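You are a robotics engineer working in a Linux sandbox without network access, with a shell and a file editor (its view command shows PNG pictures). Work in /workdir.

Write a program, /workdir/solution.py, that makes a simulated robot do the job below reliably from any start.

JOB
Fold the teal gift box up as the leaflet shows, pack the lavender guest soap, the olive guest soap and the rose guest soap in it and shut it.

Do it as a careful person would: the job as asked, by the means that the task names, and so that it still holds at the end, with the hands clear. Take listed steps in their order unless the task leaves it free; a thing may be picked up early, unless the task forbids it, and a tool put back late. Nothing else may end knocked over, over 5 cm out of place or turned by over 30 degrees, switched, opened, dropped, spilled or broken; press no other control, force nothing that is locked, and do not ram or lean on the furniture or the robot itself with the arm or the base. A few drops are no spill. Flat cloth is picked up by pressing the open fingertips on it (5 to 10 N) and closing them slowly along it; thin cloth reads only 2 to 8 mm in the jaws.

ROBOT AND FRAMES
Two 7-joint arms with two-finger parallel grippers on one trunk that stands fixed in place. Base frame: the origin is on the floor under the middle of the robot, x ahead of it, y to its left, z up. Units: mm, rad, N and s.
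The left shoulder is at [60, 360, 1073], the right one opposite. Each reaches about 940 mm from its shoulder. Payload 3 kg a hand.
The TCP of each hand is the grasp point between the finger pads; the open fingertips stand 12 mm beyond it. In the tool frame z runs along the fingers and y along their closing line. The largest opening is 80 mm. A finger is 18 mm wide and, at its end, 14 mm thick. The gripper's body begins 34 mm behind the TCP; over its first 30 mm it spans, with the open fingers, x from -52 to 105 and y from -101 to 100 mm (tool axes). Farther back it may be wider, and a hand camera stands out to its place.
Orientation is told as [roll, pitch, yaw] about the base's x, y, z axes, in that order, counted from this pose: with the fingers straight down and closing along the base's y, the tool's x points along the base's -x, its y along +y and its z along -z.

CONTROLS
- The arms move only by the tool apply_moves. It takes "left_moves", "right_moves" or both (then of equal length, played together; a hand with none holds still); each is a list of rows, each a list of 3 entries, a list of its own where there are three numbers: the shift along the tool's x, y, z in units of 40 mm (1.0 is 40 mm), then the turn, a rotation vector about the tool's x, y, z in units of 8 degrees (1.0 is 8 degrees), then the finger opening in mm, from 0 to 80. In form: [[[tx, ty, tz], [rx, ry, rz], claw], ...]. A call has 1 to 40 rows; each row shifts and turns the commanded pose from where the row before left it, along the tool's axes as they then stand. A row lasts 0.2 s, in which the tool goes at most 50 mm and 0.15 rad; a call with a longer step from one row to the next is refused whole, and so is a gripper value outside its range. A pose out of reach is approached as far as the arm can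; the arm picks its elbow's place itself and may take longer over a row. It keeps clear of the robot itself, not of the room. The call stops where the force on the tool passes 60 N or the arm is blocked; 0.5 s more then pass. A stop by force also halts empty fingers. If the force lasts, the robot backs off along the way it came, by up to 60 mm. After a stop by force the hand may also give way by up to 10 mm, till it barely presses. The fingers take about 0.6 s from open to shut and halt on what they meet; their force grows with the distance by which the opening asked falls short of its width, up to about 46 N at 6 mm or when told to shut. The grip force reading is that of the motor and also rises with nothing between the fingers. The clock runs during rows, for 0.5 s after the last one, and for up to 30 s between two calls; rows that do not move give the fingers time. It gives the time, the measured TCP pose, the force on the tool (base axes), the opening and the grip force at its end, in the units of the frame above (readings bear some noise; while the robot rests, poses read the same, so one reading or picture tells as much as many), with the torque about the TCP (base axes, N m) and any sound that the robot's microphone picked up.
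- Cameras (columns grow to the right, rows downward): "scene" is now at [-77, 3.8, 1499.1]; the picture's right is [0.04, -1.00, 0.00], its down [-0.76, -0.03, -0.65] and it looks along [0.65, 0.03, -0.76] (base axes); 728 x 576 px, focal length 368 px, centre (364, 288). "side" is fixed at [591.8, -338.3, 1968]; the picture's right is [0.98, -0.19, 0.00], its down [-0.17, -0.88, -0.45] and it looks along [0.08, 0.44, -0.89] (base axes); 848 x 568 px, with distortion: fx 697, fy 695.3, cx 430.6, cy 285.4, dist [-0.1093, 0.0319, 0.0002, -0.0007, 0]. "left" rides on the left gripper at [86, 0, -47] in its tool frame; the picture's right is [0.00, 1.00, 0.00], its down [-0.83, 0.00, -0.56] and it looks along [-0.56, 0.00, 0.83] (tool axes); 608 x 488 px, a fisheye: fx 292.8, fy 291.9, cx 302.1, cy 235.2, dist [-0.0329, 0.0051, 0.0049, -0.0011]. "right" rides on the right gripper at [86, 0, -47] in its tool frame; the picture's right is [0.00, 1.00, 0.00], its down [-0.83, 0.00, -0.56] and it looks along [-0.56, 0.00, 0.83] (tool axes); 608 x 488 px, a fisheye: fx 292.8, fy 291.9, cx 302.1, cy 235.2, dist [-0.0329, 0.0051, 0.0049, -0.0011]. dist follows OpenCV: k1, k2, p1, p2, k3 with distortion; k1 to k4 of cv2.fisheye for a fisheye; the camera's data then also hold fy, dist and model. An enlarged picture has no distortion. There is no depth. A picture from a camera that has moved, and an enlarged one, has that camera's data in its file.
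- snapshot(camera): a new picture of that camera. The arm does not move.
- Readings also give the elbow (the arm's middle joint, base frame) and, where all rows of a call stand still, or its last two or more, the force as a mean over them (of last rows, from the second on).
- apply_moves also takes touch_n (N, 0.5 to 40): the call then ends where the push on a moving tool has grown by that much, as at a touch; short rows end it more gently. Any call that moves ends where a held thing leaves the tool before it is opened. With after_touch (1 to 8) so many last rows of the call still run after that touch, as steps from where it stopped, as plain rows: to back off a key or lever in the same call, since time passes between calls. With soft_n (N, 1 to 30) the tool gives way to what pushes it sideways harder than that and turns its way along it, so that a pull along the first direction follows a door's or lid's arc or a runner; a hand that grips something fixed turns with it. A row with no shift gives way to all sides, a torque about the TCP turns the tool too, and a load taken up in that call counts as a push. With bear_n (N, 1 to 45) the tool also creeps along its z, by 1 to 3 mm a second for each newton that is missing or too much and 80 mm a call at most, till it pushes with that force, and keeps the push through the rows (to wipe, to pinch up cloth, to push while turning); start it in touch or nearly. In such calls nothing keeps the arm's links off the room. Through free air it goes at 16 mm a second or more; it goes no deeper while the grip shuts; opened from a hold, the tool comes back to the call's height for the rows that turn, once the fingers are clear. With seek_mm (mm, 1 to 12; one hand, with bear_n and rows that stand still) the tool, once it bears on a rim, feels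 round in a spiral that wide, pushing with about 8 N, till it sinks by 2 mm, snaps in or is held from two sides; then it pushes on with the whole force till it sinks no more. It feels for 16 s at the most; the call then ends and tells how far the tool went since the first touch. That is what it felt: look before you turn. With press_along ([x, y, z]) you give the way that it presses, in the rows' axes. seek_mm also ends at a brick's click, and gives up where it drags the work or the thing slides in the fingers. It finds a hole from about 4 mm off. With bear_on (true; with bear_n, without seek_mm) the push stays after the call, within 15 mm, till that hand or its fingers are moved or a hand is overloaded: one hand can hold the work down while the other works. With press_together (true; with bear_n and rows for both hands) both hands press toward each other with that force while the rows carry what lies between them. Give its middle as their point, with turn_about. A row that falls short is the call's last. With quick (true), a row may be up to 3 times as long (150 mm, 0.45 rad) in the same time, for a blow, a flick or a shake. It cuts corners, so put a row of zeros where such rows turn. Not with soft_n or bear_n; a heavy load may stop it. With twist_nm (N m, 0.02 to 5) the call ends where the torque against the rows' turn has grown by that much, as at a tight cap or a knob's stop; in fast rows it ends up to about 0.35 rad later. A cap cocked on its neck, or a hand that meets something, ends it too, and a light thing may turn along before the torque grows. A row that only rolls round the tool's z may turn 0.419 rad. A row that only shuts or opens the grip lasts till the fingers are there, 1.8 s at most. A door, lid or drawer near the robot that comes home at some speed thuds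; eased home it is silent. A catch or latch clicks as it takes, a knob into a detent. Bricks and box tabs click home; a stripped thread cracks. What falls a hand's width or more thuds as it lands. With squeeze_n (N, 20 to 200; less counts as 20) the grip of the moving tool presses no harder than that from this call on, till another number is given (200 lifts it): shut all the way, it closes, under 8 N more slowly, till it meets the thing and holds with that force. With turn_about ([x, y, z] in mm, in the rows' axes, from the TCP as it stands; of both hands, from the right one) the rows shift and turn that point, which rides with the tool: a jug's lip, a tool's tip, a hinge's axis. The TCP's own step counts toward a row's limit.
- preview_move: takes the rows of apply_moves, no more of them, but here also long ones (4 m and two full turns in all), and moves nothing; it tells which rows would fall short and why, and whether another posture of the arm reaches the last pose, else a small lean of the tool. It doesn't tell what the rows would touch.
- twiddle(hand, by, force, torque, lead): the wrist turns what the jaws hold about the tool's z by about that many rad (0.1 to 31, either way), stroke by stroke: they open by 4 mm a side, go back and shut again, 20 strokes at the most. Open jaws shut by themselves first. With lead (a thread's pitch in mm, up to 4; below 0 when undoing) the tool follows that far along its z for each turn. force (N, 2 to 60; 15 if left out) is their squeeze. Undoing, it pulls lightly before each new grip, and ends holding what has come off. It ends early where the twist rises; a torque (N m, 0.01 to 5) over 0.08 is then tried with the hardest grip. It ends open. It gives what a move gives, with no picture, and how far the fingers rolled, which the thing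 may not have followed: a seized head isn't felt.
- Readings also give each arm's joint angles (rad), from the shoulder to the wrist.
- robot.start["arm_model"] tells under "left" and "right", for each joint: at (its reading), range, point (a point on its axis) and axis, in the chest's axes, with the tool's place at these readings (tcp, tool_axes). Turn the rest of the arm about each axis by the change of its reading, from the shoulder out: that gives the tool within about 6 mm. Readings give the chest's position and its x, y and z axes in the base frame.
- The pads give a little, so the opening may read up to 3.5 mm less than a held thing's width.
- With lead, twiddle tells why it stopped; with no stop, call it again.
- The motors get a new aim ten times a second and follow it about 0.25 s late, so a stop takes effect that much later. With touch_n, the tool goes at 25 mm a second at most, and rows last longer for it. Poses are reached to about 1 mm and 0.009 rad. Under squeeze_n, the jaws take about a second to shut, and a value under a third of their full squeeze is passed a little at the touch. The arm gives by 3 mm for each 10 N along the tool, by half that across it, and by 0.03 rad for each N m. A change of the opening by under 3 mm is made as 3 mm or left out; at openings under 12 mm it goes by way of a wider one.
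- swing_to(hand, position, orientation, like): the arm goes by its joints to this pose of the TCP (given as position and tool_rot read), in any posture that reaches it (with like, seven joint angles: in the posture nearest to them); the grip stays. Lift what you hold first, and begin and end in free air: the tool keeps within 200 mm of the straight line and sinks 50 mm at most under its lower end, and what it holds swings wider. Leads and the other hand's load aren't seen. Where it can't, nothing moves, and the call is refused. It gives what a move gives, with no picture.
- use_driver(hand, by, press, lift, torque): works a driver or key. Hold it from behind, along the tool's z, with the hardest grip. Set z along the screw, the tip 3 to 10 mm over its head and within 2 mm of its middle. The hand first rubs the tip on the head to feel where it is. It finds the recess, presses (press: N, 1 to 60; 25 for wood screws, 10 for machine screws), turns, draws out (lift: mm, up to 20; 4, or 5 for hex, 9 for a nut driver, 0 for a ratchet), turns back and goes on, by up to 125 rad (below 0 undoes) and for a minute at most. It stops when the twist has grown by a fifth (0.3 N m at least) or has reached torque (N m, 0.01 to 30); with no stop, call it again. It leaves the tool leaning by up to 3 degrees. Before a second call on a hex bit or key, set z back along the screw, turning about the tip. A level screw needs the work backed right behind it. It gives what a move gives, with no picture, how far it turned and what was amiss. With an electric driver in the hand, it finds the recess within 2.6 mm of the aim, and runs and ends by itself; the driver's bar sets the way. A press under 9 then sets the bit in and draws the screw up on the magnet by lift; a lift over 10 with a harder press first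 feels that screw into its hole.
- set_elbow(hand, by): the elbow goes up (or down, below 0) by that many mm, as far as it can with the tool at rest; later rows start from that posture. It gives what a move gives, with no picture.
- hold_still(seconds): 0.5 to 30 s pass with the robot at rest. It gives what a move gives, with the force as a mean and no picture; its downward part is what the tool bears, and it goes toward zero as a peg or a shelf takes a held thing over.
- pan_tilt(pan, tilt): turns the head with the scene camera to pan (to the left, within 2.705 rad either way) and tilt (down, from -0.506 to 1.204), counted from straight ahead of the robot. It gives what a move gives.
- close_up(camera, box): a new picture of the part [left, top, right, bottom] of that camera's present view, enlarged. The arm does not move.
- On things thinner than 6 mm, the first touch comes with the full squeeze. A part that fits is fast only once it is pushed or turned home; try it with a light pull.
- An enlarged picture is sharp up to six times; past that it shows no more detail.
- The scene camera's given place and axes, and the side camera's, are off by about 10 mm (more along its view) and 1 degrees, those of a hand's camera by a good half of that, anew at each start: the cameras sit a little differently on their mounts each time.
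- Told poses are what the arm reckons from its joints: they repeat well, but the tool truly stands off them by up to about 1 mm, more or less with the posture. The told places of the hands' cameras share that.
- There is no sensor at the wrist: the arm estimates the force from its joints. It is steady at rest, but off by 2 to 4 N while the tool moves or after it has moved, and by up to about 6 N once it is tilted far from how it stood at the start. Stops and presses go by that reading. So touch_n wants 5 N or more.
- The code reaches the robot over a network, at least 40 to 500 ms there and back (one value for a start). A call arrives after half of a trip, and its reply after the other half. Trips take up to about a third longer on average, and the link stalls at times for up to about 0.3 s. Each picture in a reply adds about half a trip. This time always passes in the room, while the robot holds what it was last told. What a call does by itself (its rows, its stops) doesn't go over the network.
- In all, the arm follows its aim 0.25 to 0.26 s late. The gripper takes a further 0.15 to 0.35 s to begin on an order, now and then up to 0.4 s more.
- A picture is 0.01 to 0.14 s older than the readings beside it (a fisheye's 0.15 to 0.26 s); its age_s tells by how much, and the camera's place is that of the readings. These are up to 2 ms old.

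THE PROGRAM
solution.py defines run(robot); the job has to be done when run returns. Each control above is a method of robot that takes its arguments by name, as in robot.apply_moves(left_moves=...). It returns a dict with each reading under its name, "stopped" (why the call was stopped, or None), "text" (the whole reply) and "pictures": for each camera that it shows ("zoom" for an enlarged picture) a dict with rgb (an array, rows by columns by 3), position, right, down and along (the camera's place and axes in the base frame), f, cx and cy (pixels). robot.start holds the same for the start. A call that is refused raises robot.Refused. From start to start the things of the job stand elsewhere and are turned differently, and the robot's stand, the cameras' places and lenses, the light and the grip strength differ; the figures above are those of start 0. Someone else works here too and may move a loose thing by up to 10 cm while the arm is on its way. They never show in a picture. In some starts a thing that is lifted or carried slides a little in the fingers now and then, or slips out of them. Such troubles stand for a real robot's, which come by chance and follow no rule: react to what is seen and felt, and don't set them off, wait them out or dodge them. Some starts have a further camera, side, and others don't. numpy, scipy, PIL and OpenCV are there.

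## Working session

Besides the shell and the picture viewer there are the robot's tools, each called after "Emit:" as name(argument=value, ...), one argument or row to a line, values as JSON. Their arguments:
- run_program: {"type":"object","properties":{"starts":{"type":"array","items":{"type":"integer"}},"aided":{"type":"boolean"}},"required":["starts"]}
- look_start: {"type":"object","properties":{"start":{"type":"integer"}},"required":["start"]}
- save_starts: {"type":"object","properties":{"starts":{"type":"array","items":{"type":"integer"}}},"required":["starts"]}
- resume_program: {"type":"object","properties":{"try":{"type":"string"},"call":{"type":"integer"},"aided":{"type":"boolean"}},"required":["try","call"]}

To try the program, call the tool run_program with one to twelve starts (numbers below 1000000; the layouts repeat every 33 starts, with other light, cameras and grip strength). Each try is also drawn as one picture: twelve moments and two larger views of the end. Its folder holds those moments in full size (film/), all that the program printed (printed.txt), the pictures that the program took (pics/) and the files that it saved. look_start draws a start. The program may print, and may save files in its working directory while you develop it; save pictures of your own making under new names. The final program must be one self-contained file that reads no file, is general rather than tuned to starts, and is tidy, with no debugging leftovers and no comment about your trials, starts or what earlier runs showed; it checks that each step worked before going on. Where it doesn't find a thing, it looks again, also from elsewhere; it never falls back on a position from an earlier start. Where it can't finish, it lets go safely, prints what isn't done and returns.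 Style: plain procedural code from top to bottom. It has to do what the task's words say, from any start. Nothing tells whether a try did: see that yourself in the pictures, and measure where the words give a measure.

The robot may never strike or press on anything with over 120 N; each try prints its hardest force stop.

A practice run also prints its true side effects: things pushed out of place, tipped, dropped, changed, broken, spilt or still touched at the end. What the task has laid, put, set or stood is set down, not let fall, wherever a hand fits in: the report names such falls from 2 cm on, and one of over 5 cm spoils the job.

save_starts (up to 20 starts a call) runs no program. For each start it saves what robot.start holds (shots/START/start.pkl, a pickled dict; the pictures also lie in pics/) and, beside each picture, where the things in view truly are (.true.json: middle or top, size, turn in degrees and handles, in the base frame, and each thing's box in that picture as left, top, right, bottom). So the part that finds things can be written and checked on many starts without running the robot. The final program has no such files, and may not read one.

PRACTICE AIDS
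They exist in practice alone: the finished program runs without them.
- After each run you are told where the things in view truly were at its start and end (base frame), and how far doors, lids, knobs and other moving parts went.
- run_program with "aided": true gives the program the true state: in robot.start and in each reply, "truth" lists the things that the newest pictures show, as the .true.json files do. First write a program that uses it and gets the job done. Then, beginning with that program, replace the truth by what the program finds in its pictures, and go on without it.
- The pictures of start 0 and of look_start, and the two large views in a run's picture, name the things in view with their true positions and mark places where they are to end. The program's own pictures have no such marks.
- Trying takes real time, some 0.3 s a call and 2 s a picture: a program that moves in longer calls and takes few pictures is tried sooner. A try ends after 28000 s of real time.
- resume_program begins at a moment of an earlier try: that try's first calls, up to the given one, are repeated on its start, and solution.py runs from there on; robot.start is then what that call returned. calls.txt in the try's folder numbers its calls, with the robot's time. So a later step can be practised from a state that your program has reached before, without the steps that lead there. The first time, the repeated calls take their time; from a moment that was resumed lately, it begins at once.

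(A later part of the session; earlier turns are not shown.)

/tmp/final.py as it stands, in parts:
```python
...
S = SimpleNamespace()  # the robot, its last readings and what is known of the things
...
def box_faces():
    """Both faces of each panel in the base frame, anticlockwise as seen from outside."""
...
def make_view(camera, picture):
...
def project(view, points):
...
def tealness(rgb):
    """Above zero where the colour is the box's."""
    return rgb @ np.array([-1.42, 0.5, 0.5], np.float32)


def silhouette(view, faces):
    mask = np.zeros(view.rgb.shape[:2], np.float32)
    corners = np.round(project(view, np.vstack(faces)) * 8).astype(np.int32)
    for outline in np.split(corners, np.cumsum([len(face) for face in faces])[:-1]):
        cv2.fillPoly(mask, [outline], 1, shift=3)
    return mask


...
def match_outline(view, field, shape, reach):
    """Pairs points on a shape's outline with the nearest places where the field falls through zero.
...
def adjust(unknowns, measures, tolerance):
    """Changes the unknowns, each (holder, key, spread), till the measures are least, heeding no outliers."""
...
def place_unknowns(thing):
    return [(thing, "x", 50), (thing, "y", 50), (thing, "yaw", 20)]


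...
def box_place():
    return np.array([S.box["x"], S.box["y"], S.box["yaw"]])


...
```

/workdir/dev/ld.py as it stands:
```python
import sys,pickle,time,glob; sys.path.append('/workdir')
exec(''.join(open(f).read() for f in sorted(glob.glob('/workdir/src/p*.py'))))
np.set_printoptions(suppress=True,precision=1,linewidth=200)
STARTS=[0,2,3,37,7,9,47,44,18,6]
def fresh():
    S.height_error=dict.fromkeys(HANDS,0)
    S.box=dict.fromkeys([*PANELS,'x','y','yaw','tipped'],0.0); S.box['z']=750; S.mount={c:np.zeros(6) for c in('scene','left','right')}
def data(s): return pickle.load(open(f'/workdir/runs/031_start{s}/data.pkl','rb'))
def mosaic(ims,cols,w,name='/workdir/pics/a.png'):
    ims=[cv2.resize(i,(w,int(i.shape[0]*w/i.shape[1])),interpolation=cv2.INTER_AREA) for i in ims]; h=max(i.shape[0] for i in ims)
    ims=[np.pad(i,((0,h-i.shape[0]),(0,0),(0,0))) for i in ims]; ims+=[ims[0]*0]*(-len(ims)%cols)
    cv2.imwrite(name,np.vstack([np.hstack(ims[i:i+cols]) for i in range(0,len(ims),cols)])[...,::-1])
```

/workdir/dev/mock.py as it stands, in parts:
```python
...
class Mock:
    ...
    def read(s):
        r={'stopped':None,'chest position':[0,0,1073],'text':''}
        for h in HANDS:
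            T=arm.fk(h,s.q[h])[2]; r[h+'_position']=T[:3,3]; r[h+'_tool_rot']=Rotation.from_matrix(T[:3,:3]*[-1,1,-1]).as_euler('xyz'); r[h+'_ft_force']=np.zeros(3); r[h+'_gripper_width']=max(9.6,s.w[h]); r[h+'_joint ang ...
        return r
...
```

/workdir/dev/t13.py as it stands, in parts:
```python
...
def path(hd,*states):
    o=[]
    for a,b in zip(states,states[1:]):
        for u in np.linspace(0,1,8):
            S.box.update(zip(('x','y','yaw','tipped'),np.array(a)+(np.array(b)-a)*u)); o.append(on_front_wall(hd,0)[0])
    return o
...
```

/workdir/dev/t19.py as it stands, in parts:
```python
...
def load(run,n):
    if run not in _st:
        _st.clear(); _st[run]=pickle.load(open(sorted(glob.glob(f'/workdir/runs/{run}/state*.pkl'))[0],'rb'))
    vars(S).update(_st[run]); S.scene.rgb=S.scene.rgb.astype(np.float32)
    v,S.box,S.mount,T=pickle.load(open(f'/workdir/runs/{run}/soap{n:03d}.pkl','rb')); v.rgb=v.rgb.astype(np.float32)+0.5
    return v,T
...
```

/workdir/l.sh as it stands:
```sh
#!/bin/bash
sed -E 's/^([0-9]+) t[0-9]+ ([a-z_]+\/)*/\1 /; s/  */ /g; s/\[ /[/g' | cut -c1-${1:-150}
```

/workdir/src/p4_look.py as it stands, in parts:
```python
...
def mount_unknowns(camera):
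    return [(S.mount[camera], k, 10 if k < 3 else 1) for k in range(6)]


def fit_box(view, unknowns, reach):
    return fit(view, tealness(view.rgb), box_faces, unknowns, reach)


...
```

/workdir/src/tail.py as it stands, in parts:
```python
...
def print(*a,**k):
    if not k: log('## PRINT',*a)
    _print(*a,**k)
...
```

Emit:
run_program(
  starts=[106,107,108,71,72,76,77,78,83],
)

```text
start 106: the program ran to its end; ended at 1141 s after 547 calls; force stops 0; side effects: none; picture: runs/061_start106/film.png
truly, at the start (base frame, mm): teal gift box middle [696.0, 344.0, 750.0], turned 43.0 degrees; lavender guest soap middle [761.0, -45.0, 769.0], turned 19.0 degrees; teal gift box inside top [695.0, 345.0, 751.0], turned 43.0 degrees; olive guest soap middle [741.0, 24.0, 769.0], turned 16.0 degrees; rose guest soap middle [721.0, 94.0, 769.0], turned 13.0 degrees; teal gift box left back ear middle [550.0, 323.0, 750.0], turned to 0.0 degrees (shut 90.0, open 0.0); teal gift box left lid wing middle [501.0, 392.0, 750.0], turned to 0.0 degrees (shut 90.0, open 0.0); teal gift box left side middle [609.0, 261.0, 750.0], turned to 0.0 degrees (shut 90.0, open 0.0); teal gift box back wall middle [637.0, 406.0, 750.0], turned to -0.0 degrees (shut 90.0, open 0.0); teal gift box lid middle [582.0, 465.0, 750.0], turned to -0.0 degrees (shut 90.0, open 0.0); teal gift box lid flap middle [530.0, 520.0, 750.0], turned to 0.0 degrees (shut 90.0, open 0.0); teal gift box left front ear middle [669.0, 198.0, 750.0], turned to -0.0 degrees (shut 90.0, open 0.0); soap drying board middle [741.0, 24.0, 753.0], turned 16.0 degrees; teal gift box front wall middle [755.0, 282.0, 750.0], turned to -0.0 degrees (shut 90.0, open 0.0); hand towel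 middle [709.0, -305.0, 1181.0], its own corners [[589.0, -321.0, 1053.0], [828.0, -304.0, 1055.0], [823.0, -281.0, 1063.0], [591.0, -309.0, 1064.0]], 6% lying open; teal gift box right back ear middle [725.0, 489.0, 750.0], turned to 0.0 degrees (shut 90.0, open 0.0)
truly, at the end (base frame, mm): teal gift box middle [551.0, 184.0, 750.0], turned 4.0 degrees; lavender guest soap middle [591.0, 196.0, 762.0], turned -87.0 degrees; teal gift box inside top [551.0, 186.0, 751.0], turned 4.0 degrees; olive guest soap middle [547.0, 192.0, 762.0], turned 93.0 degrees; rose guest soap middle [507.0, 189.0, 762.0], turned 94.0 degrees; hand towel middle [709.0, -305.0, 1181.0], its own corners [[589.0, -321.0, 1053.0], [828.0, -304.0, 1055.0], [823.0, -281.0, 1063.0], [591.0, -309.0, 1064.0]], 6% lying open; teal gift box left back ear middle [477.0, 238.0, 774.0], turned to 89.4 degrees (shut 90.0, open 0.0); teal gift box back wall middle [547.0, 247.0, 774.0], turned to 87.7 degrees (shut 90.0, open 0.0); teal gift box left lid wing middle [462.0, 183.0, 778.0], turned to 99.2 degrees (shut 90.0, open 0.0); teal gift box left side middle [455.0, 177.0, 774.0], turned to 89.6 degrees (shut 90.0, open 0.0); teal gift box lid middle [551.0, 191.0, 795.0], turned to 94.8 degrees (shut 90.0, open 0.0)
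truly, parts that move: teal gift box left back ear turns from 90 (shut) to 0 (open) degrees: 0 at the start, -1.7 to 149.2 on the way, 89.4 at the end; teal gift box left lid wing turns from 90 (shut) to 0 (open) degrees: 0 at the start, 0 to 172 on the way, 99.2 at the end; teal gift box left side turns from 90 (shut) to 0 (open) degrees: 0 at the start, 0 to 135.2 on the way, 89.6 at the end; teal gift box back wall turns from 90 (shut) to 0 (open) degrees: -0 at the start, -0.4 to 90.5 on the way, 87.7 at the end; teal gift box lid turns from 90 (shut) to 0 (open) degrees: -0 at the start, -0.4 to 94.8 on the way, 94.8 at the end; teal gift box lid flap turns from 90 (shut) to 0 (open) degrees: 0 at the start, 0 to 114.7 on the way, 84.9 at the end; teal gift box left front ear turns from 90 (shut) to 0 (open) degrees: -0 at the start, -1.7 to 131.6 on the way, 89.6 at the end; teal gift box front wall turns from 90 (shut) to 0 (open) degrees: -0 at the start, -0.5 to 91.2 on the way, 89.4 at the end
The box is folded, packed and shut.

start 107: the program ran to its end; ended at 1282 s after 573 calls; force stops 0; side effects: none; picture: runs/061_start107/film.png
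truly, at the start (base frame, mm): teal gift box middle [684.0, 201.0, 751.0], turned -4.0 degrees; lavender guest soap middle [682.0, -241.0, 770.0], turned -3.0 degrees; teal gift box inside top [684.0, 203.0, 752.0], turned -4.0 degrees; olive guest soap middle [689.0, -169.0, 770.0], turned -6.0 degrees; rose guest soap middle [696.0, -98.0, 770.0], turned -9.0 degrees; soap drying board middle [689.0, -169.0, 754.0], turned -6.0 degrees; teal gift box left back ear middle [570.0, 295.0, 751.0], turned to 0.0 degrees (shut 90.0, open 0.0); teal gift box left lid wing middle [587.0, 378.0, 751.0], turned to 0.0 degrees (shut 90.0, open 0.0); teal gift box left side middle [563.0, 210.0, 751.0], turned to 0.0 degrees (shut 90.0, open 0.0); teal gift box back wall middle [690.0, 287.0, 751.0], turned to -0.0 degrees (shut 90.0, open 0.0); teal gift box lid middle [696.0, 367.0, 751.0], turned to -0.0 degrees (shut 90.0, open 0.0); teal gift box inner wall middle [673.0, 62.0, 751.0], turned to -0.0 degrees (shut 90.0, open 0.0); teal gift box lid flap middle [702.0, 443.0, 751.0], turned to 0.0 degrees (shut 90.0, open 0.0); teal gift box left front ear middle [557.0, 123.0, 751.0], turned to -0.0 degrees (shut 90.0, open 0.0); teal gift box wall top middle [675.0, 89.0, 751.0], turned to -0.0 degrees (shut 90.0, open 0.0); teal gift box front wall middle [677.0, 116.0, 751.0], turned to -0.0 degrees (shut 90.0, open 0.0)
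truly, at the end (base frame, mm): teal gift box middle [621.0, 94.0, 751.0], turned 4.0 degrees; lavender guest soap middle [663.0, 105.0, 763.0], turned -87.0 degrees; teal gift box inside top [621.0, 96.0, 752.0], turned 4.0 degrees; olive guest soap middle [622.0, 102.0, 763.0], turned -87.0 degrees; rose guest soap middle [580.0, 99.0, 763.0], turned -87.0 degrees
truly, parts that move: teal gift box left back ear turns from 90 (shut) to 0 (open) degrees: 0 at the start, -0.9 to 149.2 on the way, 89.5 at the end; teal gift box left lid wing turns from 90 (shut) to 0 (open) degrees: 0 at the start, 0 to 169.9 on the way, 99 at the end; teal gift box left side turns from 90 (shut) to 0 (open) degrees: 0 at the start, 0 to 134.7 on the way, 89.8 at the end; teal gift box back wall turns from 90 (shut) to 0 (open) degrees: -0 at the start, -0.6 to 90.5 on the way, 87.6 at the end; teal gift box lid turns from 90 (shut) to 0 (open) degrees: -0 at the start, -0.4 to 95.5 on the way, 95.5 at the end; teal gift box inner wall turns from 90 (shut) to 0 (open) degrees: -0 at the start, -0.8 to 109.3 on the way, 88.7 at the end; teal gift box lid flap turns from 90 (shut) to 0 (open) degrees: 0 at the start, 0 to 116 on the way, 84.2 at the end; teal gift box left front ear turns from 90 (shut) to 0 (open) degrees: -0 at the start, -1 to 130.4 on the way, 89.6 at the end
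The box is folded, packed and shut.

start 108: the program ran to its end; ended at 1104 s after 558 calls; force stops 0; side effects: none; picture: runs/061_start108/film.png
truly, at the start (base frame, mm): teal gift box middle [604.0, 285.0, 736.0], turned 6.0 degrees; lavender guest soap middle [695.0, 26.0, 755.0], turned 136.0 degrees; teal gift box inside top [604.0, 287.0, 738.0], turned 6.0 degrees; olive guest soap middle [643.0, -23.0, 755.0], turned 133.0 degrees; rose guest soap middle [590.0, -72.0, 755.0], turned 130.0 degrees; teal gift box left back ear middle [476.0, 358.0, 736.0], turned to 0.0 degrees (shut 90.0, open 0.0); teal gift box left side middle [484.0, 273.0, 736.0], turned to 0.0 degrees (shut 90.0, open 0.0); teal gift box back wall middle [596.0, 370.0, 736.0], turned to -0.0 degrees (shut 90.0, open 0.0); teal gift box left lid wing middle [478.0, 442.0, 736.0], turned to 0.0 degrees (shut 90.0, open 0.0); teal gift box left front ear middle [493.0, 186.0, 736.0], turned to -0.0 degrees (shut 90.0, open 0.0); soap drying board middle [643.0, -23.0, 740.0], turned 133.0 degrees; teal gift box lid middle [588.0, 450.0, 736.0], turned to -0.0 degrees (shut 90.0, open 0.0); teal gift box front wall middle [613.0, 200.0, 736.0], turned to -0.0 degrees (shut 90.0, open 0.0); teal gift box wall top middle [615.0, 172.0, 736.0], turned to -0.0 degrees (shut 90.0, open 0.0); teal gift box inner wall middle [618.0, 146.0, 736.0], turned to -0.0 degrees (shut 90.0, open 0.0); teal gift box lid flap middle [580.0, 526.0, 736.0], turned to 0.0 degrees (shut 90.0, open 0.0)
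truly, at the end (base frame, mm): teal gift box middle [510.0, 174.0, 736.0], turned 1.0 degrees; lavender guest soap middle [553.0, 181.0, 748.0], turned 91.0 degrees; teal gift box inside top [510.0, 176.0, 738.0], turned 1.0 degrees; olive guest soap middle [511.0, 181.0, 748.0], turned 91.0 degrees; rose guest soap middle [470.0, 180.0, 748.0], turned 90.0 degrees; hand towel middle [580.0, -400.0, 1167.0], its own corners [[459.0, -406.0, 1039.0], [698.0, -408.0, 1041.0], [695.0, -385.0, 1049.0], [462.0, -395.0, 1051.0]], 6% lying open; teal gift box left back ear middle [440.0, 231.0, 760.0], turned to 89.8 degrees (shut 90.0, open 0.0); teal gift box back wall middle [509.0, 235.0, 760.0], turned to 90.3 degrees (shut 90.0, open 0.0); teal gift box left lid wing middle [421.0, 175.0, 764.0], turned to 99.4 degrees (shut 90.0, open 0.0); teal gift box left side middle [414.0, 172.0, 760.0], turned to 89.5 degrees (shut 90.0, open 0.0); teal gift box lid middle [510.0, 179.0, 782.0], turned to 92.3 degrees (shut 90.0, open 0.0)
truly, parts that move: teal gift box left back ear turns from 90 (shut) to 0 (open) degrees: 0 at the start, -1 to 148.8 on the way, 89.8 at the end; teal gift box left side turns from 90 (shut) to 0 (open) degrees: 0 at the start, 0 to 134.7 on the way, 89.5 at the end; teal gift box back wall turns from 90 (shut) to 0 (open) degrees: -0 at the start, -0.6 to 90.5 on the way, 90.3 at the end; teal gift box left lid wing turns from 90 (shut) to 0 (open) degrees: 0 at the start, 0 to 169.8 on the way, 99.4 at the end; teal gift box left front ear turns from 90 (shut) to 0 (open) degrees: -0 at the start, -1 to 131.3 on the way, 89.6 at the end; teal gift box lid turns from 90 (shut) to 0 (open) degrees: -0 at the start, -0.5 to 92.3 on the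 way, 92.3 at the end; teal gift box front wall turns from 90 (shut) to 0 (open) degrees: -0 at the start, -0 to 94.5 on the way, 89.4 at the end; teal gift box wall top turns from 90 (shut) to 0 (open) degrees: -0 at the start, -0.8 to 83.4 on the way, 83 at the end
The box is folded, packed and shut.

start 71: the program ran to its end; ended at 1349 s after 545 calls; force stops 0; side effects: none; picture: runs/061_start71/film.png
truly, at the start (base frame, mm): teal gift box middle [680.0, -29.0, 742.0], turned 20.0 degrees; lavender guest soap middle [507.0, -253.0, 761.0], turned -102.0 degrees; teal gift box inside top [680.0, -28.0, 743.0], turned 20.0 degrees; olive guest soap middle [576.0, -271.0, 761.0], turned -105.0 degrees; rose guest soap middle [646.0, -290.0, 761.0], turned -108.0 degrees; hand towel middle [551.0, -581.0, 1173.0], its own corners [[432.0, -563.0, 1045.0], [665.0, -613.0, 1047.0], [667.0, -590.0, 1055.0], [437.0, -553.0, 1056.0]], 6% lying open; soap drying board middle [576.0, -271.0, 745.0], turned -105.0 degrees; teal gift box left lid wing middle [520.0, 92.0, 742.0], turned to 0.0 degrees (shut 90.0, open 0.0); teal gift box left back ear middle [538.0, 10.0, 742.0], turned to 0.0 degrees (shut 90.0, open 0.0); teal gift box left side middle [567.0, -70.0, 742.0], turned to 0.0 degrees (shut 90.0, open 0.0); teal gift box lid middle [624.0, 127.0, 742.0], turned to -0.0 degrees (shut 90.0, open 0.0); teal gift box back wall middle [651.0, 51.0, 742.0], turned to -0.0 degrees (shut 90.0, open 0.0); teal gift box lid flap middle [598.0, 198.0, 742.0], turned to 0.0 degrees (shut 90.0, open 0.0); teal gift box left front ear middle [597.0, -153.0, 742.0], turned to -0.0 degrees (shut 90.0, open 0.0); teal gift box right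 lid wing middle [726.0, 167.0, 742.0], turned to 0.0 degrees (shut 90.0, open 0.0); teal gift box front wall middle [710.0, -110.0, 742.0], turned to -0.0 degrees (shut 90.0, open 0.0)
truly, at the end (base frame, mm): teal gift box middle [620.0, -16.0, 742.0], turned -11.0 degrees; lavender guest soap middle [663.0, -16.0, 754.0], turned -101.0 degrees; teal gift box inside top [621.0, -14.0, 743.0], turned -11.0 degrees; olive guest soap middle [620.0, -8.0, 754.0], turned -102.0 degrees; rose guest soap middle [579.0, 1.0, 754.0], turned -102.0 degrees; hand towel middle [551.0, -581.0, 1173.0], its own corners [[432.0, -563.0, 1045.0], [665.0, -613.0, 1047.0], [667.0, -590.0, 1055.0], [437.0, -553.0, 1056.0]], 6% lying open; soap drying board middle [576.0, -271.0, 745.0], turned -105.0 degrees
truly, parts that move: teal gift box left lid wing turns from 90 (shut) to 0 (open) degrees: 0 at the start, 0 to 169.4 on the way, 98.7 at the end; teal gift box left back ear turns from 90 (shut) to 0 (open) degrees: 0 at the start, 0 to 150.9 on the way, 89.4 at the end; teal gift box left side turns from 90 (shut) to 0 (open) degrees: 0 at the start, 0 to 134.1 on the way, 89.7 at the end; teal gift box lid turns from 90 (shut) to 0 (open) degrees: -0 at the start, -0.4 to 95.1 on the way, 95.1 at the end; teal gift box back wall turns from 90 (shut) to 0 (open) degrees: -0 at the start, -0.7 to 90.5 on the way, 87.6 at the end; teal gift box lid flap turns from 90 (shut) to 0 (open) degrees: 0 at the start, 0 to 108.4 on the way, 84.6 at the end; teal gift box left front ear turns from 90 (shut) to 0 (open) degrees: -0 at the start, -0 to 128.9 on the way, 89.6 at the end; teal gift box right lid wing turns from 90 (shut) to 0 (open) degrees: 0 at the start, 0 to 170.5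 on the way, 97.5 at the end
fold_wing: the left hand came down on something
The box is folded, packed and shut.

start 72: the program ran to its end; ended at 151 s after 84 calls; force stops 0; side effects: none; picture: runs/061_start72/film.png
truly, at the start (base frame, mm): teal gift box middle [673.0, 318.0, 746.0], turned -162.0 degrees; lavender guest soap middle [673.0, -58.0, 765.0], turned -85.0 degrees; teal gift box inside top [673.0, 316.0, 747.0], turned -162.0 degrees; olive guest soap middle [745.0, -55.0, 765.0], turned -88.0 degrees; rose guest soap middle [817.0, -52.0, 765.0], turned -91.0 degrees; teal gift box right side middle [558.0, 281.0, 746.0], turned to 0.0 degrees (shut 90.0, open 0.0); teal gift box right front ear middle [531.0, 364.0, 746.0], turned to -0.0 degrees (shut 90.0, open 0.0); teal gift box right back ear middle [585.0, 200.0, 746.0], turned to 0.0 degrees (shut 90.0, open 0.0); teal gift box right lid wing middle [621.0, 123.0, 746.0], turned to 0.0 degrees (shut 90.0, open 0.0); hand towel middle [774.0, -334.0, 1177.0], its own corners [[656.0, -360.0, 1049.0], [891.0, -322.0, 1051.0], [885.0, -300.0, 1059.0], [657.0, -348.0, 1060.0]], 6% lying open; teal gift box front wall middle [646.0, 399.0, 746.0], turned to -0.0 degrees (shut 90.0, open 0.0); teal gift box back wall middle [699.0, 236.0, 746.0], turned to -0.0 degrees (shut 90.0, open 0.0); soap drying board middle [745.0, -55.0, 749.0], turned -88.0 degrees; teal gift box wall top middle [638.0, 426.0, 746.0], turned to -0.0 degrees (shut 90.0, open 0.0); teal gift box inner wall middle [630.0, 451.0, 746.0], turned to -0.0 degrees (shut 90.0, open 0.0); teal gift box lid middle [724.0, 160.0, 746.0], turned to -0.0 degrees (shut 90.0, open 0.0)
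truly, at the end (base frame, mm): teal gift box middle [673.0, 317.0, 746.0], turned -162.0 degrees; lavender guest soap middle [673.0, -58.0, 765.0], turned -85.0 degrees; teal gift box inside top [674.0, 316.0, 747.0], turned -162.0 degrees; olive guest soap middle [745.0, -55.0, 765.0], turned -88.0 degrees; rose guest soap middle [817.0, -52.0, 765.0], turned -91.0 degrees; teal gift box left side middle [788.0, 355.0, 746.0], turned to 0.0 degrees (shut 90.0, open 0.0); teal gift box front wall middle [647.0, 399.0, 746.0], turned to 0.0 degrees (shut 90.0, open 0.0); teal gift box left front ear middle [761.0, 438.0, 746.0], turned to 0.0 degrees (shut 90.0, open 0.0); teal gift box left back ear middle [814.0, 274.0, 746.0], turned to 0.0 degrees (shut 90.0, open 0.0); teal gift box back wall middle [700.0, 236.0, 746.0], turned to -0.0 degrees (shut 90.0, open 0.0); teal gift box wall top middle [638.0, 425.0, 746.0], turned to -0.0 degrees (shut 90.0, open 0.0); teal gift box inner wall middle [630.0, 451.0, 746.0], turned to -0.0 degrees (shut 90.0, open 0.0); teal gift box left lid wing middle [830.0, 191.0, 746.0], turned to 0.0 degrees (shut 90.0, open 0.0); teal gift box lid middle [725.0, 159.0, 746.0], turned to 0.0 degrees (shut 90.0, open 0.0); teal gift box right side middle [559.0, 280.0, 746.0], turned to 0.0 degrees (shut 90.0, open 0.0); teal gift box right front ear middle [532.0, 363.0, 746.0], turned to 0.0 degrees (shut 90.0, open 0.0)
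truly, parts that move: teal gift box right side turns from 90 (shut) to 0 (open) degrees: 0 at the start, 0 to 0 on the way, 0 at the end; teal gift box right front ear turns from 90 (shut) to 0 (open) degrees: -0 at the start, -0 to -0 on the way, 0 at the end; teal gift box right back ear turns from 90 (shut) to 0 (open) degrees: 0 at the start, 0 to 0 on the way, 0 at the end; teal gift box right lid wing turns from 90 (shut) to 0 (open) degrees: 0 at the start, 0 to 0 on the way, 0 at the end; teal gift box front wall turns from 90 (shut) to 0 (open) degrees: -0 at the start, -0 to -0 on the way, 0 at the end; teal gift box back wall turns from 90 (shut) to 0 (open) degrees: -0 at the start, -0 to -0 on the way, -0 at the end; teal gift box wall top turns from 90 (shut) to 0 (open) degrees: -0 at the start, -0 to -0 on the way, -0 at the end; teal gift box inner wall turns from 90 (shut) to 0 (open) degrees: -0 at the start, -0 to -0 on the way, -0 at the end
survey: the views of the flat box do not agree
survey: the views of the flat box do not agree
survey: the views of the flat box do not agree
survey: the views of the flat box do not agree
Not done: finding the flat box, finding the soaps, bringing the box within reach, folding the left side, folding the right side, folding the left ears, folding the right ears, rolling the front wall, turning the box, folding the back wall, laying the lid on the table, folding a wing, folding a wing, folding the flap, standing the box on its floor, firming the tabs, packing the lavender soap, packing the olive soap, packing the rose soap, checking that all soaps are in, shutting the lid

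start 76: the program ran to its end; ended at 1331 s after 662 calls; force stops 0; side effects: none; picture: runs/061_start76/film.png
truly, at the start (base frame, mm): teal gift box middle [583.0, 199.0, 743.0], turned -34.0 degrees; lavender guest soap middle [587.0, -118.0, 762.0], turned 143.0 degrees; teal gift box inside top [584.0, 200.0, 744.0], turned -34.0 degrees; olive guest soap middle [540.0, -173.0, 762.0], turned 140.0 degrees; rose guest soap middle [493.0, -228.0, 762.0], turned 137.0 degrees; soap drying board middle [540.0, -173.0, 746.0], turned 140.0 degrees; teal gift box left side middle [482.0, 265.0, 743.0], turned to 0.0 degrees (shut 90.0, open 0.0); teal gift box left front ear middle [434.0, 192.0, 743.0], turned to -0.0 degrees (shut 90.0, open 0.0); teal gift box left back ear middle [530.0, 336.0, 743.0], turned to 0.0 degrees (shut 90.0, open 0.0); teal gift box front wall middle [536.0, 127.0, 743.0], turned to -0.0 degrees (shut 90.0, open 0.0); hand towel middle [604.0, -461.0, 1174.0], its own corners [[485.0, -479.0, 1046.0], [723.0, -458.0, 1048.0], [718.0, -436.0, 1056.0], [487.0, -468.0, 1057.0]], 6% lying open; teal gift box wall top middle [521.0, 104.0, 743.0], turned to -0.0 degrees (shut 90.0, open 0.0); teal gift box back wall middle [630.0, 270.0, 743.0], turned to -0.0 degrees (shut 90.0, open 0.0); teal gift box inner wall middle [506.0, 82.0, 743.0], turned to -0.0 degrees (shut 90.0, open 0.0); teal gift box left lid wing middle [585.0, 400.0, 743.0], turned to 0.0 degrees (shut 90.0, open 0.0); teal gift box lid middle [675.0, 337.0, 743.0], turned to -0.0 degrees (shut 90.0, open 0.0)
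truly, at the end (base frame, mm): teal gift box middle [510.0, 136.0, 743.0], turned 10.0 degrees; lavender guest soap middle [549.0, 151.0, 755.0], turned 99.0 degrees; teal gift box inside top [509.0, 138.0, 744.0], turned 10.0 degrees; olive guest soap middle [506.0, 144.0, 755.0], turned 98.0 degrees; rose guest soap middle [464.0, 137.0, 755.0], turned 99.0 degrees; hand towel middle [604.0, -461.0, 1174.0], its own corners [[485.0, -479.0, 1046.0], [723.0, -458.0, 1048.0], [718.0, -436.0, 1056.0], [487.0, -468.0, 1057.0]], 6% lying open; soap drying board middle [540.0, -173.0, 746.0], turned 140.0 degrees; teal gift box left back ear middle [431.0, 182.0, 767.0], turned to 89.5 degrees (shut 90.0, open 0.0); teal gift box back wall middle [499.0, 198.0, 767.0], turned to 87.6 degrees (shut 90.0, open 0.0); small yellow t-shirt middle [655.0, 628.0, 771.0], its own corners (two of the hem, then the upper outer ends) [[603.0, 605.0, 743.0], [608.0, 669.0, 742.0], [625.0, 720.0, 742.0], [701.0, 615.0, 742.0]], the middle of its top edge [637.0, 677.0, 774.0], 21% lying open
truly, parts that move: teal gift box left side turns from 90 (shut) to 0 (open) degrees: 0 at the start, 0 to 134.1 on the way, 89.8 at the end; teal gift box left front ear turns from 90 (shut) to 0 (open) degrees: -0 at the start, -0.1 to 130 on the way, 89.6 at the end; teal gift box left back ear turns from 90 (shut) to 0 (open) degrees: 0 at the start, 0 to 150.8 on the way, 89.5 at the end; teal gift box front wall turns from 90 (shut) to 0 (open) degrees: -0 at the start, -0 to 95 on the way, 89.4 at the end; teal gift box wall top turns from 90 (shut) to 0 (open) degrees: -0 at the start, -0 to 97.3 on the way, 90.6 at the end; teal gift box back wall turns from 90 (shut) to 0 (open) degrees: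 -0 at the start, -0.7 to 90.5 on the way, 87.6 at the end; teal gift box inner wall turns from 90 (shut) to 0 (open) degrees: -0 at the start, -0 to 108.9 on the way, 88.6 at the end; teal gift box left lid wing turns from 90 (shut) to 0 (open) degrees: 0 at the start, 0 to 169.2 on the way, 98 at the end
place_blank: the left hand did not get where it was sent (it fell short)
The box is folded, packed and shut.

start 77: the program ran to its end; ended at 1448 s after 717 calls; force stops 0; side effects: none; picture: runs/061_start77/film.png
truly, at the start (base frame, mm): teal gift box middle [645.0, 329.0, 739.0], turned 47.0 degrees; lavender guest soap middle [659.0, -68.0, 758.0], turned -55.0 degrees; teal gift box inside top [643.0, 330.0, 741.0], turned 47.0 degrees; olive guest soap middle [720.0, -30.0, 758.0], turned -58.0 degrees; rose guest soap middle [781.0, 9.0, 758.0], turned -61.0 degrees; teal gift box back wall middle [582.0, 387.0, 739.0], turned to -0.0 degrees (shut 90.0, open 0.0); teal gift box lid middle [522.0, 441.0, 739.0], turned to -0.0 degrees (shut 90.0, open 0.0); teal gift box left back ear middle [500.0, 298.0, 739.0], turned to 0.0 degrees (shut 90.0, open 0.0); teal gift box right back ear middle [664.0, 475.0, 739.0], turned to 0.0 degrees (shut 90.0, open 0.0); teal gift box left lid wing middle [446.0, 363.0, 739.0], turned to 0.0 degrees (shut 90.0, open 0.0); teal gift box left side middle [563.0, 240.0, 739.0], turned to 0.0 degrees (shut 90.0, open 0.0); teal gift box right lid wing middle [595.0, 524.0, 739.0], turned to 0.0 degrees (shut 90.0, open 0.0); teal gift box right side middle [726.0, 417.0, 739.0], turned to 0.0 degrees (shut 90.0, open 0.0); teal gift box front wall middle [708.0, 270.0, 739.0], turned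 to -0.0 degrees (shut 90.0, open 0.0); teal gift box lid flap middle [467.0, 493.0, 739.0], turned to 0.0 degrees (shut 90.0, open 0.0); teal gift box wall top middle [728.0, 252.0, 739.0], turned to -0.0 degrees (shut 90.0, open 0.0)
truly, at the end (base frame, mm): teal gift box middle [561.0, 139.0, 739.0], turned 4.0 degrees; lavender guest soap middle [601.0, 150.0, 751.0], turned -87.0 degrees; teal gift box inside top [561.0, 140.0, 741.0], turned 4.0 degrees; olive guest soap middle [558.0, 147.0, 751.0], turned -87.0 degrees; rose guest soap middle [515.0, 145.0, 751.0], turned 94.0 degrees; hand towel middle [687.0, -355.0, 1171.0], its own corners [[568.0, -373.0, 1043.0], [805.0, -351.0, 1044.0], [800.0, -328.0, 1053.0], [569.0, -362.0, 1054.0]], 6% lying open; teal gift box left back ear middle [487.0, 191.0, 764.0], turned to 89.8 degrees (shut 90.0, open 0.0)
truly, parts that move: teal gift box back wall turns from 90 (shut) to 0 (open) degrees: -0 at the start, -0.6 to 90.5 on the way, 90.3 at the end; teal gift box lid turns from 90 (shut) to 0 (open) degrees: -0 at the start, -0.3 to 92.1 on the way, 92.1 at the end; teal gift box left back ear turns from 90 (shut) to 0 (open) degrees: 0 at the start, -2 to 150 on the way, 89.8 at the end; teal gift box right back ear turns from 90 (shut) to 0 (open) degrees: 0 at the start, -1.5 to 150.8 on the way, 89.8 at the end; teal gift box left lid wing turns from 90 (shut) to 0 (open) degrees: 0 at the start, 0 to 166.8 on the way, 98.1 at the end; teal gift box left side turns from 90 (shut) to 0 (open) degrees: 0 at the start, 0 to 135.4 on the way, 89.4 at the end; teal gift box right lid wing turns from 90 (shut) to 0 (open) degrees: 0 at the start, 0 to 168.7 on the way, 97.7 at the end; teal gift box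 right side turns from 90 (shut) to 0 (open) degrees: 0 at the start, 0 to 135 on the way, 89.4 at the end
pack_soap: the fingers did not get the olive soap
The box is folded, packed and shut.

start 78: the program ran to its end; ended at 1098 s after 539 calls; force stops 0; side effects: none; picture: runs/061_start78/film.png
truly, at the start (base frame, mm): teal gift box middle [657.0, 175.0, 745.0], turned 16.0 degrees; lavender guest soap middle [870.0, -111.0, 764.0], turned 108.0 degrees; teal gift box inside top [656.0, 176.0, 747.0], turned 16.0 degrees; olive guest soap middle [801.0, -130.0, 764.0], turned 105.0 degrees; rose guest soap middle [731.0, -148.0, 764.0], turned 102.0 degrees; teal gift box left back ear middle [518.0, 225.0, 745.0], turned to 0.0 degrees (shut 90.0, open 0.0); teal gift box left lid wing middle [506.0, 308.0, 745.0], turned to 0.0 degrees (shut 90.0, open 0.0); teal gift box back wall middle [634.0, 257.0, 745.0], turned to -0.0 degrees (shut 90.0, open 0.0); teal gift box lid middle [612.0, 335.0, 745.0], turned to -0.0 degrees (shut 90.0, open 0.0); teal gift box left side middle [540.0, 142.0, 745.0], turned to 0.0 degrees (shut 90.0, open 0.0); teal gift box lid flap middle [592.0, 408.0, 745.0], turned to 0.0 degrees (shut 90.0, open 0.0); hand towel middle [653.0, -415.0, 1177.0], its own corners [[532.0, -415.0, 1049.0], [770.0, -428.0, 1051.0], [769.0, -405.0, 1059.0], [535.0, -404.0, 1060.0]], 6% lying open; teal gift box left front ear middle [564.0, 58.0, 745.0], turned to -0.0 degrees (shut 90.0, open 0.0); teal gift box right lid wing middle [717.0, 367.0, 745.0], turned to 0.0 degrees (shut 90.0, open 0.0); teal gift box right back ear middle [750.0, 289.0, 745.0], turned to 0.0 degrees (shut 90.0, open 0.0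); teal gift box front wall middle [680.0, 92.0, 745.0], turned to -0.0 degrees (shut 90.0, open 0.0)
truly, at the end (base frame, mm): teal gift box middle [609.0, 56.0, 745.0], turned -1.0 degrees; lavender guest soap middle [647.0, 61.0, 757.0], turned -94.0 degrees; teal gift box inside top [609.0, 58.0, 747.0], turned -1.0 degrees; olive guest soap middle [604.0, 64.0, 757.0], turned 88.0 degrees; rose guest soap middle [563.0, 65.0, 757.0], turned 87.0 degrees; hand towel middle [653.0, -415.0, 1177.0], its own corners [[532.0, -415.0, 1049.0], [770.0, -428.0, 1051.0], [769.0, -405.0, 1059.0], [535.0, -404.0, 1060.0]], 6% lying open
truly, parts that move: teal gift box left back ear turns from 90 (shut) to 0 (open) degrees: 0 at the start, -2.3 to 149.2 on the way, 89.4 at the end; teal gift box left lid wing turns from 90 (shut) to 0 (open) degrees: 0 at the start, 0 to 170.3 on the way, 98.9 at the end; teal gift box back wall turns from 90 (shut) to 0 (open) degrees: -0 at the start, -0.5 to 90.5 on the way, 87.6 at the end; teal gift box lid turns from 90 (shut) to 0 (open) degrees: -0 at the start, -0.5 to 95.5 on the way, 95.5 at the end; teal gift box left side turns from 90 (shut) to 0 (open) degrees: 0 at the start, 0 to 135.5 on the way, 89.8 at the end; teal gift box lid flap turns from 90 (shut) to 0 (open) degrees: 0 at the start, 0 to 113.6 on the way, 84.1 at the end; teal gift box left front ear turns from 90 (shut) to 0 (open) degrees: -0 at the start, -2.3 to 130.7 on the way, 89.6 at the end; teal gift box right lid wing turns from 90 (shut) to 0 (open) degrees: 0 at the start, 0 to 164.5 on the way, 94.7 at the end
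bring_tray: the left hand did not get where it was sent (it fell short)
The box is folded, packed and shut.

start 83: the program ran to its end; ended at 1099 s after 532 calls; force stops 0; side effects: none; picture: runs/061_start83/film.png
truly, at the start (base frame, mm): teal gift box middle [552.0, 159.0, 736.0], turned 18.0 degrees; lavender guest soap middle [504.0, -148.0, 755.0], turned -73.0 degrees; teal gift box inside top [552.0, 161.0, 737.0], turned 18.0 degrees; olive guest soap middle [574.0, -131.0, 755.0], turned -76.0 degrees; rose guest soap middle [644.0, -114.0, 755.0], turned -79.0 degrees; hand towel middle [588.0, -412.0, 1167.0], its own corners [[468.0, -430.0, 1039.0], [706.0, -408.0, 1041.0], [701.0, -386.0, 1049.0], [470.0, -418.0, 1050.0]], 6% lying open; teal gift box front wall middle [578.0, 78.0, 736.0], turned to -0.0 degrees (shut 90.0, open 0.0); teal gift box back wall middle [526.0, 241.0, 736.0], turned to -0.0 degrees (shut 90.0, open 0.0); soap drying board middle [574.0, -131.0, 739.0], turned -76.0 degrees; teal gift box right side middle [667.0, 196.0, 736.0], turned to 0.0 degrees (shut 90.0, open 0.0); teal gift box wall top middle [586.0, 51.0, 736.0], turned to -0.0 degrees (shut 90.0, open 0.0); teal gift box left side middle [437.0, 123.0, 736.0], turned to 0.0 degrees (shut 90.0, open 0.0); teal gift box right front ear middle [694.0, 112.0, 736.0], turned to -0.0 degrees (shut 90.0, open 0.0); teal gift box right back ear middle [641.0, 277.0, 736.0], turned to 0.0 degrees (shut 90.0, open 0.0); teal gift box inner wall middle [595.0, 26.0, 736.0], turned to -0.0 degrees (shut 90.0, open 0.0); teal gift box left front ear middle [464.0, 40.0, 736.0], turned to -0.0 degrees (shut 90.0, open 0.0)
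truly, at the end (base frame, mm): teal gift box middle [512.0, 132.0, 736.0], turned 9.0 degrees; lavender guest soap middle [550.0, 144.0, 748.0], turned -82.0 degrees; teal gift box inside top [512.0, 134.0, 737.0], turned 9.0 degrees; olive guest soap middle [507.0, 139.0, 748.0], turned -82.0 degrees; rose guest soap middle [468.0, 132.0, 748.0], turned -82.0 degrees; hand towel middle [588.0, -412.0, 1167.0], its own corners [[468.0, -430.0, 1039.0], [706.0, -408.0, 1041.0], [701.0, -386.0, 1049.0], [470.0, -418.0, 1050.0]], 6% lying open; teal gift box left back ear middle [434.0, 179.0, 760.0], turned to 89.5 degrees (shut 90.0, open 0.0); teal gift box back wall middle [502.0, 194.0, 760.0], turned to 87.6 degrees (shut 90.0, open 0.0)
truly, parts that move: teal gift box front wall turns from 90 (shut) to 0 (open) degrees: -0 at the start, -0 to 93.4 on the way, 89.4 at the end; teal gift box back wall turns from 90 (shut) to 0 (open) degrees: -0 at the start, -0.5 to 90.5 on the way, 87.6 at the end; teal gift box right side turns from 90 (shut) to 0 (open) degrees: 0 at the start, 0 to 134.2 on the way, 89.8 at the end; teal gift box wall top turns from 90 (shut) to 0 (open) degrees: -0 at the start, -0 to 98.1 on the way, 90.9 at the end; teal gift box left side turns from 90 (shut) to 0 (open) degrees: 0 at the start, 0 to 135.1 on the way, 89.8 at the end; teal gift box right front ear turns from 90 (shut) to 0 (open) degrees: -0 at the start, -0.1 to 131.2 on the way, 89.6 at the end; teal gift box right back ear turns from 90 (shut) to 0 (open) degrees: 0 at the start, -0.1 to 151.1 on the way, 89.5 at the end; teal gift box inner wall turns from 90 (shut) to 0 (open) degrees: -0 at the start, -0 to 112.9 on the way, 88.3 at the end
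The box is folded, packed and shut.
```

```bash
cd /workdir; sed -n 1,26p runs/061_start72/log.txt | ./l.sh 110; ls runs/061_start72/pics | head -30 | tr '\n' ' '
```

```text
1 survey L [388.7 271.6 228.3] F [2 -2 0] g80.1
2 survey R [355.6 -191.9 230.6] F [0 0 -1] g80.1
3 swing swing left [-2.3 1.1 2.3 2.7 -0.7 1.4 0.5]
4 travel L [350.3 480.1 241.1] F [2 -1 1] g80.1
5 swing swing right [0.4 -0.8 -0. 2.7 -0. 1.2 0.4]
6 travel R [345.9 -280.1 291.2] F [0 1 -1] g80.1
7 snapshot
8 close_up
9 travel L [150.1 -142.4 218.8] F [1 -1 1] g0.0
10 swing swing left [-0.8 0.8 1.1 1.9 -0.9 1. 0.7]
11 travel L [0. 45.8 70.3] F [0 0 0] g0.0
12 touch_down L [0.5 47.1 -3.7] F [-1 0 2] g0.0 touch
13 rise L [0.2 45.6 4.1] F [0 0 0] g0.0
14 touch_down L [0.1 46.1 -3.7] F [-1 -1 2] g0.0 touch
15 rise L [0.2 46.7 100.2] F [0 0 0] g0.0
16 travel L [124.5 167.4 184.6] F [0 1 0] g80.1
17 snapshot
18 travel L [32.3 -9.9 184.4] F [1 1 -1] g80.1
19 snapshot
20 travel L [-62.9 -11.7 184.4] F [1 -1 -1] g80.1
21 snapshot
## PRINT survey: the views of the flat box do not agree
22 survey L [249.8 -114.3 185.8] F [-1 2 0] g80.1
23 survey R [452.3 468.4 354. ] F [2 0 1] g80.1
24 swing swing left [-2.4 1.1 2.2 2.8 -0.8 1.3 0.5]
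25 travel L [257.2 -254.2 304.6] F [0 1 -1] g80.1
000_left.json 000_left.png 000_right.json 000_right.png 000_scene.json 000_scene.png 000_side.json 000_side.png 008_scene.json 008_scene.png 009_zoom.json 009_zoom.png 021_left.json 021_left.png 023_left.json 023_left.png 026_left.json 026_left.png 034_scene.json 034_scene.png 035_zoom.json 035_zoom.png 047_left.json 047_left.png 049_left.json 049_left.png 052_left.json 052_left.png 060_scene.json 060_scene.png 
```

```bash
cd /workdir && cat runs/061_start72/pics/021_left.json | tr -d '\n ' | cut -c1-600; echo; cat > dev/t24.py <<'EOF'
exec(open('/workdir/dev/ld.py').read())
import json,os
def pic(path):
    d=json.load(open(path[:-3]+'json')); d['rgb']=cv2.imread(path)[...,::-1]; cam=os.path.basename(path)[4:-4]
    return make_view('scene' if cam=='zoom' else cam,d)
def draw(v):
    im=v.rgb.astype(np.uint8).copy()
    cv2.drawContours(im,cv2.findContours((tealness(v.rgb)>0).astype(np.uint8),cv2.RETR_LIST,cv2.CHAIN_APPROX_NONE)[0],-1,(255,0,0))
    for f in box_faces()[::2]: cv2.polylines(im,[np.round(project(v,np.linspace(f,np.roll(f,-1,0),8).transpose(1,0,2).reshape(-1,3))).astype(np.int32)],True,(255,255,0))
    return im
if __name__=='__main__':
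    fresh(); S.box.update(x=673,y=318,z=744.5,yaw=-162)
    V=[pic(f'/workdir/runs/061_start72/pics/{n}.png') for n in ('009_zoom','021_left','023_left','026_left')]
    mosaic([draw(v) for v in V],2,640)
EOF
python dev/t24.py
```

```text
{"position":[547.0,53.8,987.8],"right":[-0.6607,0.7506,0.0026],"down":[0.6207,0.5445,0.5642],"along":[0.422,0.3744,-0.8257],"f":292.8,"cx":302.1,"cy":235.2,"fy":291.9,"dist":[-0.0329,0.0051,0.0049,-0.0011],"model":"fisheye","age_s":0.175}
```

View /workdir/pics/a.png

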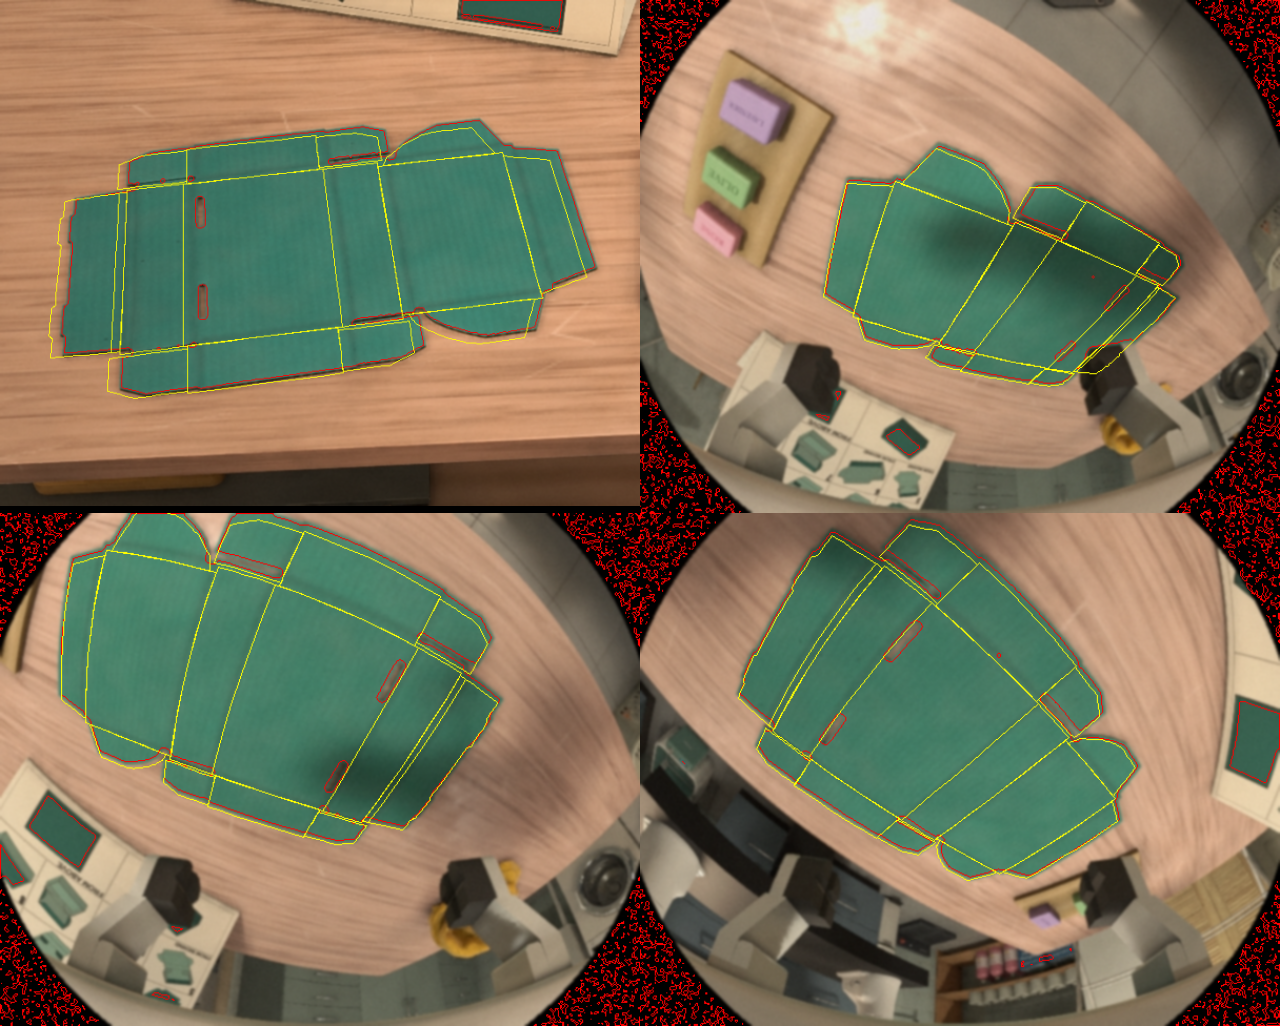

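```bash
cd /workdir && cat > dev/t25.py <<'EOF'
exec(open('/workdir/dev/t24.py').read().split("\nif __name")[0])
np.set_printoptions(precision=2)
for d in sorted(glob.glob('/workdir/runs/05[89]_*')+glob.glob('/workdir/runs/06*')):
    st=sorted(glob.glob(d+'/state*.pkl')); fresh()
    if st: S.box=pickle.load(open(st[0],'rb'))['box']
    else: S.box.update(x=673,y=318,z=744.5,yaw=-162)
    S.box['x']+=8; S.box['y']-=10
    views=[pic(p) for p in sorted(glob.glob(d+'/pics/0*_left.png'))[1:4]]; z=pic(sorted(glob.glob(d+'/pics/0*_zoom.png'))[0])
    fit_box(views[2], place_unknowns(S.box), 45)
    for width in np.geomspace(25, 3, 8):
        matches = [match_outline(view, tealness(view.rgb), box_faces, width) for view in views]
        adjust(place_unknowns(S.box) + mount_unknowns("left"), [misses for misses, _ in matches], width / 3)
    fit_box(z, mount_unknowns("scene")[3:], 45); q=fit_box(z, mount_unknowns("scene"), 10)
    def ratio(v):
        m=cv2.erode(silhouette(v,box_faces()),np.ones((9,9)))>0; c=v.rgb[m]; return np.percentile((c[:,1]+c[:,2])/2/(c[:,0]+1e-3),[10,50])
    print(d[-11:],np.array([s for _,s in matches]),round(q,2),ratio(views[2]),ratio(z),box_place())
EOF
timeout 550 python dev/t25.py > /tmp/before; cut -c1-70 /tmp/before
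```

```text
058_start10 [0.81 0.99 0.99] 1.0 [1.71 1.79] [1.64 1.72] [582.68 197.6
058_start12 [0.92 1.   0.99] 1.0 [1.89 2.  ] [1.77 1.87] [657.09 174. 
058_start13 [0.95 1.   0.96] 1.0 [1.76 1.86] [1.78 1.87] [625.8  174.5
058_start14 [0.88 1.   1.  ] 1.0 [1.66 1.74] [1.75 1.84] [599.96 -24.3
/058_start5 [0.9  0.99 0.98] 0.99 [1.86 1.96] [1.75 1.85] [680.99 -29.
/058_start6 [0.9  0.99 0.79] 1.0 [1.88 2.  ] [1.87 1.98] [ 671.36  318
059_start13 [0.95 1.   0.96] 1.0 [1.76 1.86] [1.78 1.87] [626.04 174.6
059_start15 [0.99 1.   0.99] 1.0 [1.95 2.07] [2.01 2.16] [ 559.41   65
059_start16 [0.93 1.   0.91] 1.0 [2.03 2.19] [2.03 2.17] [551.36  91.5
059_start18 [0.89 1.   0.99] 1.0 [1.96 2.05] [1.66 1.75] [519.77 292.1
059_start19 [0.87 1.   0.97] 1.0 [1.73 1.82] [2.11 2.27] [578.34 253.6
059_start43 [0.89 1.   0.99] 1.0 [1.86 1.96] [1.91 2.02] [583.28 198.7
059_start45 [0.9 1.  1. ] 1.0 [2.11 2.24] [1.88 2.01] [657.89 172.93  
059_start47 [0.76 0.99 0.96] 1.0 [1.64 1.72] [1.65 1.74] [601.16 -24.5
060_start66 [0.89 1.   0.99] 1.0 [1.79 1.9 ] [1.61 1.71] [627.65 317.0
060_start67 [0.85 0.99 0.99] 1.0 [1.73 1.83] [1.83 1.93] [530.05 288.6
060_start68 [0.89 1.   0.99] 1.0 [2.01 2.14] [1.77 1.87] [519.94 350.8
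060_start69 [0.88 0.96 0.96] 1.0 [1.9  2.01] [1.85 1.96] [502.23 -53.0
060_start70 [0.72 0.99 0.94] 0.99 [1.64 1.75] [1.7 1.8] [ 683.8   278.
060_start73 [0.78 0.99 0.99] 1.0 [1.81 1.91] [1.89 2.01] [696.98 342.8
060_start74 [0.89 1.   0.97] 1.0 [1.75 1.84] [1.94 2.06] [684.18 202.2
060_start75 [0.9  1.   0.99] 1.0 [2.16 2.29] [1.98 2.12] [604.12 285.6
61_start106 [0.91 1.   1.  ] 1.0 [1.95 2.07] [1.78 1.89] [696.4  342.6
61_start107 [0.84 1.   0.99] 1.0 [2.07 2.23] [2.07 2.22] [683.9  199.5
61_start108 [0.9  1.   0.98] 1.0 [2.06 2.2 ] [1.71 1.8 ] [603.63 285.1
061_start71 [0.96 1.   1.  ] 1.0 [1.8  1.91] [1.84 1.98] [680.06 -31.1
061_start72 [0.47 0.87 0.79] 0.99 [1.52 1.6 ] [1.63 1.76] [ 673.01  31
061_start76 [0.85 1.   0.98] 1.0 [1.77 1.89] [1.96 2.08] [582.54 198.4
061_start77 [0.9  1.   0.98] 1.0 [2.12 2.27] [1.77 1.88] [644.07 327.6
061_start78 [0.91 1.   1.  ] 1.0 [1.98 2.1 ] [1.96 2.08] [657.68 174.4
061_start83 [0.89 1.   0.99] 1.0 [1.85 1.98] [1.89 2.03] [552.57 158.1
```

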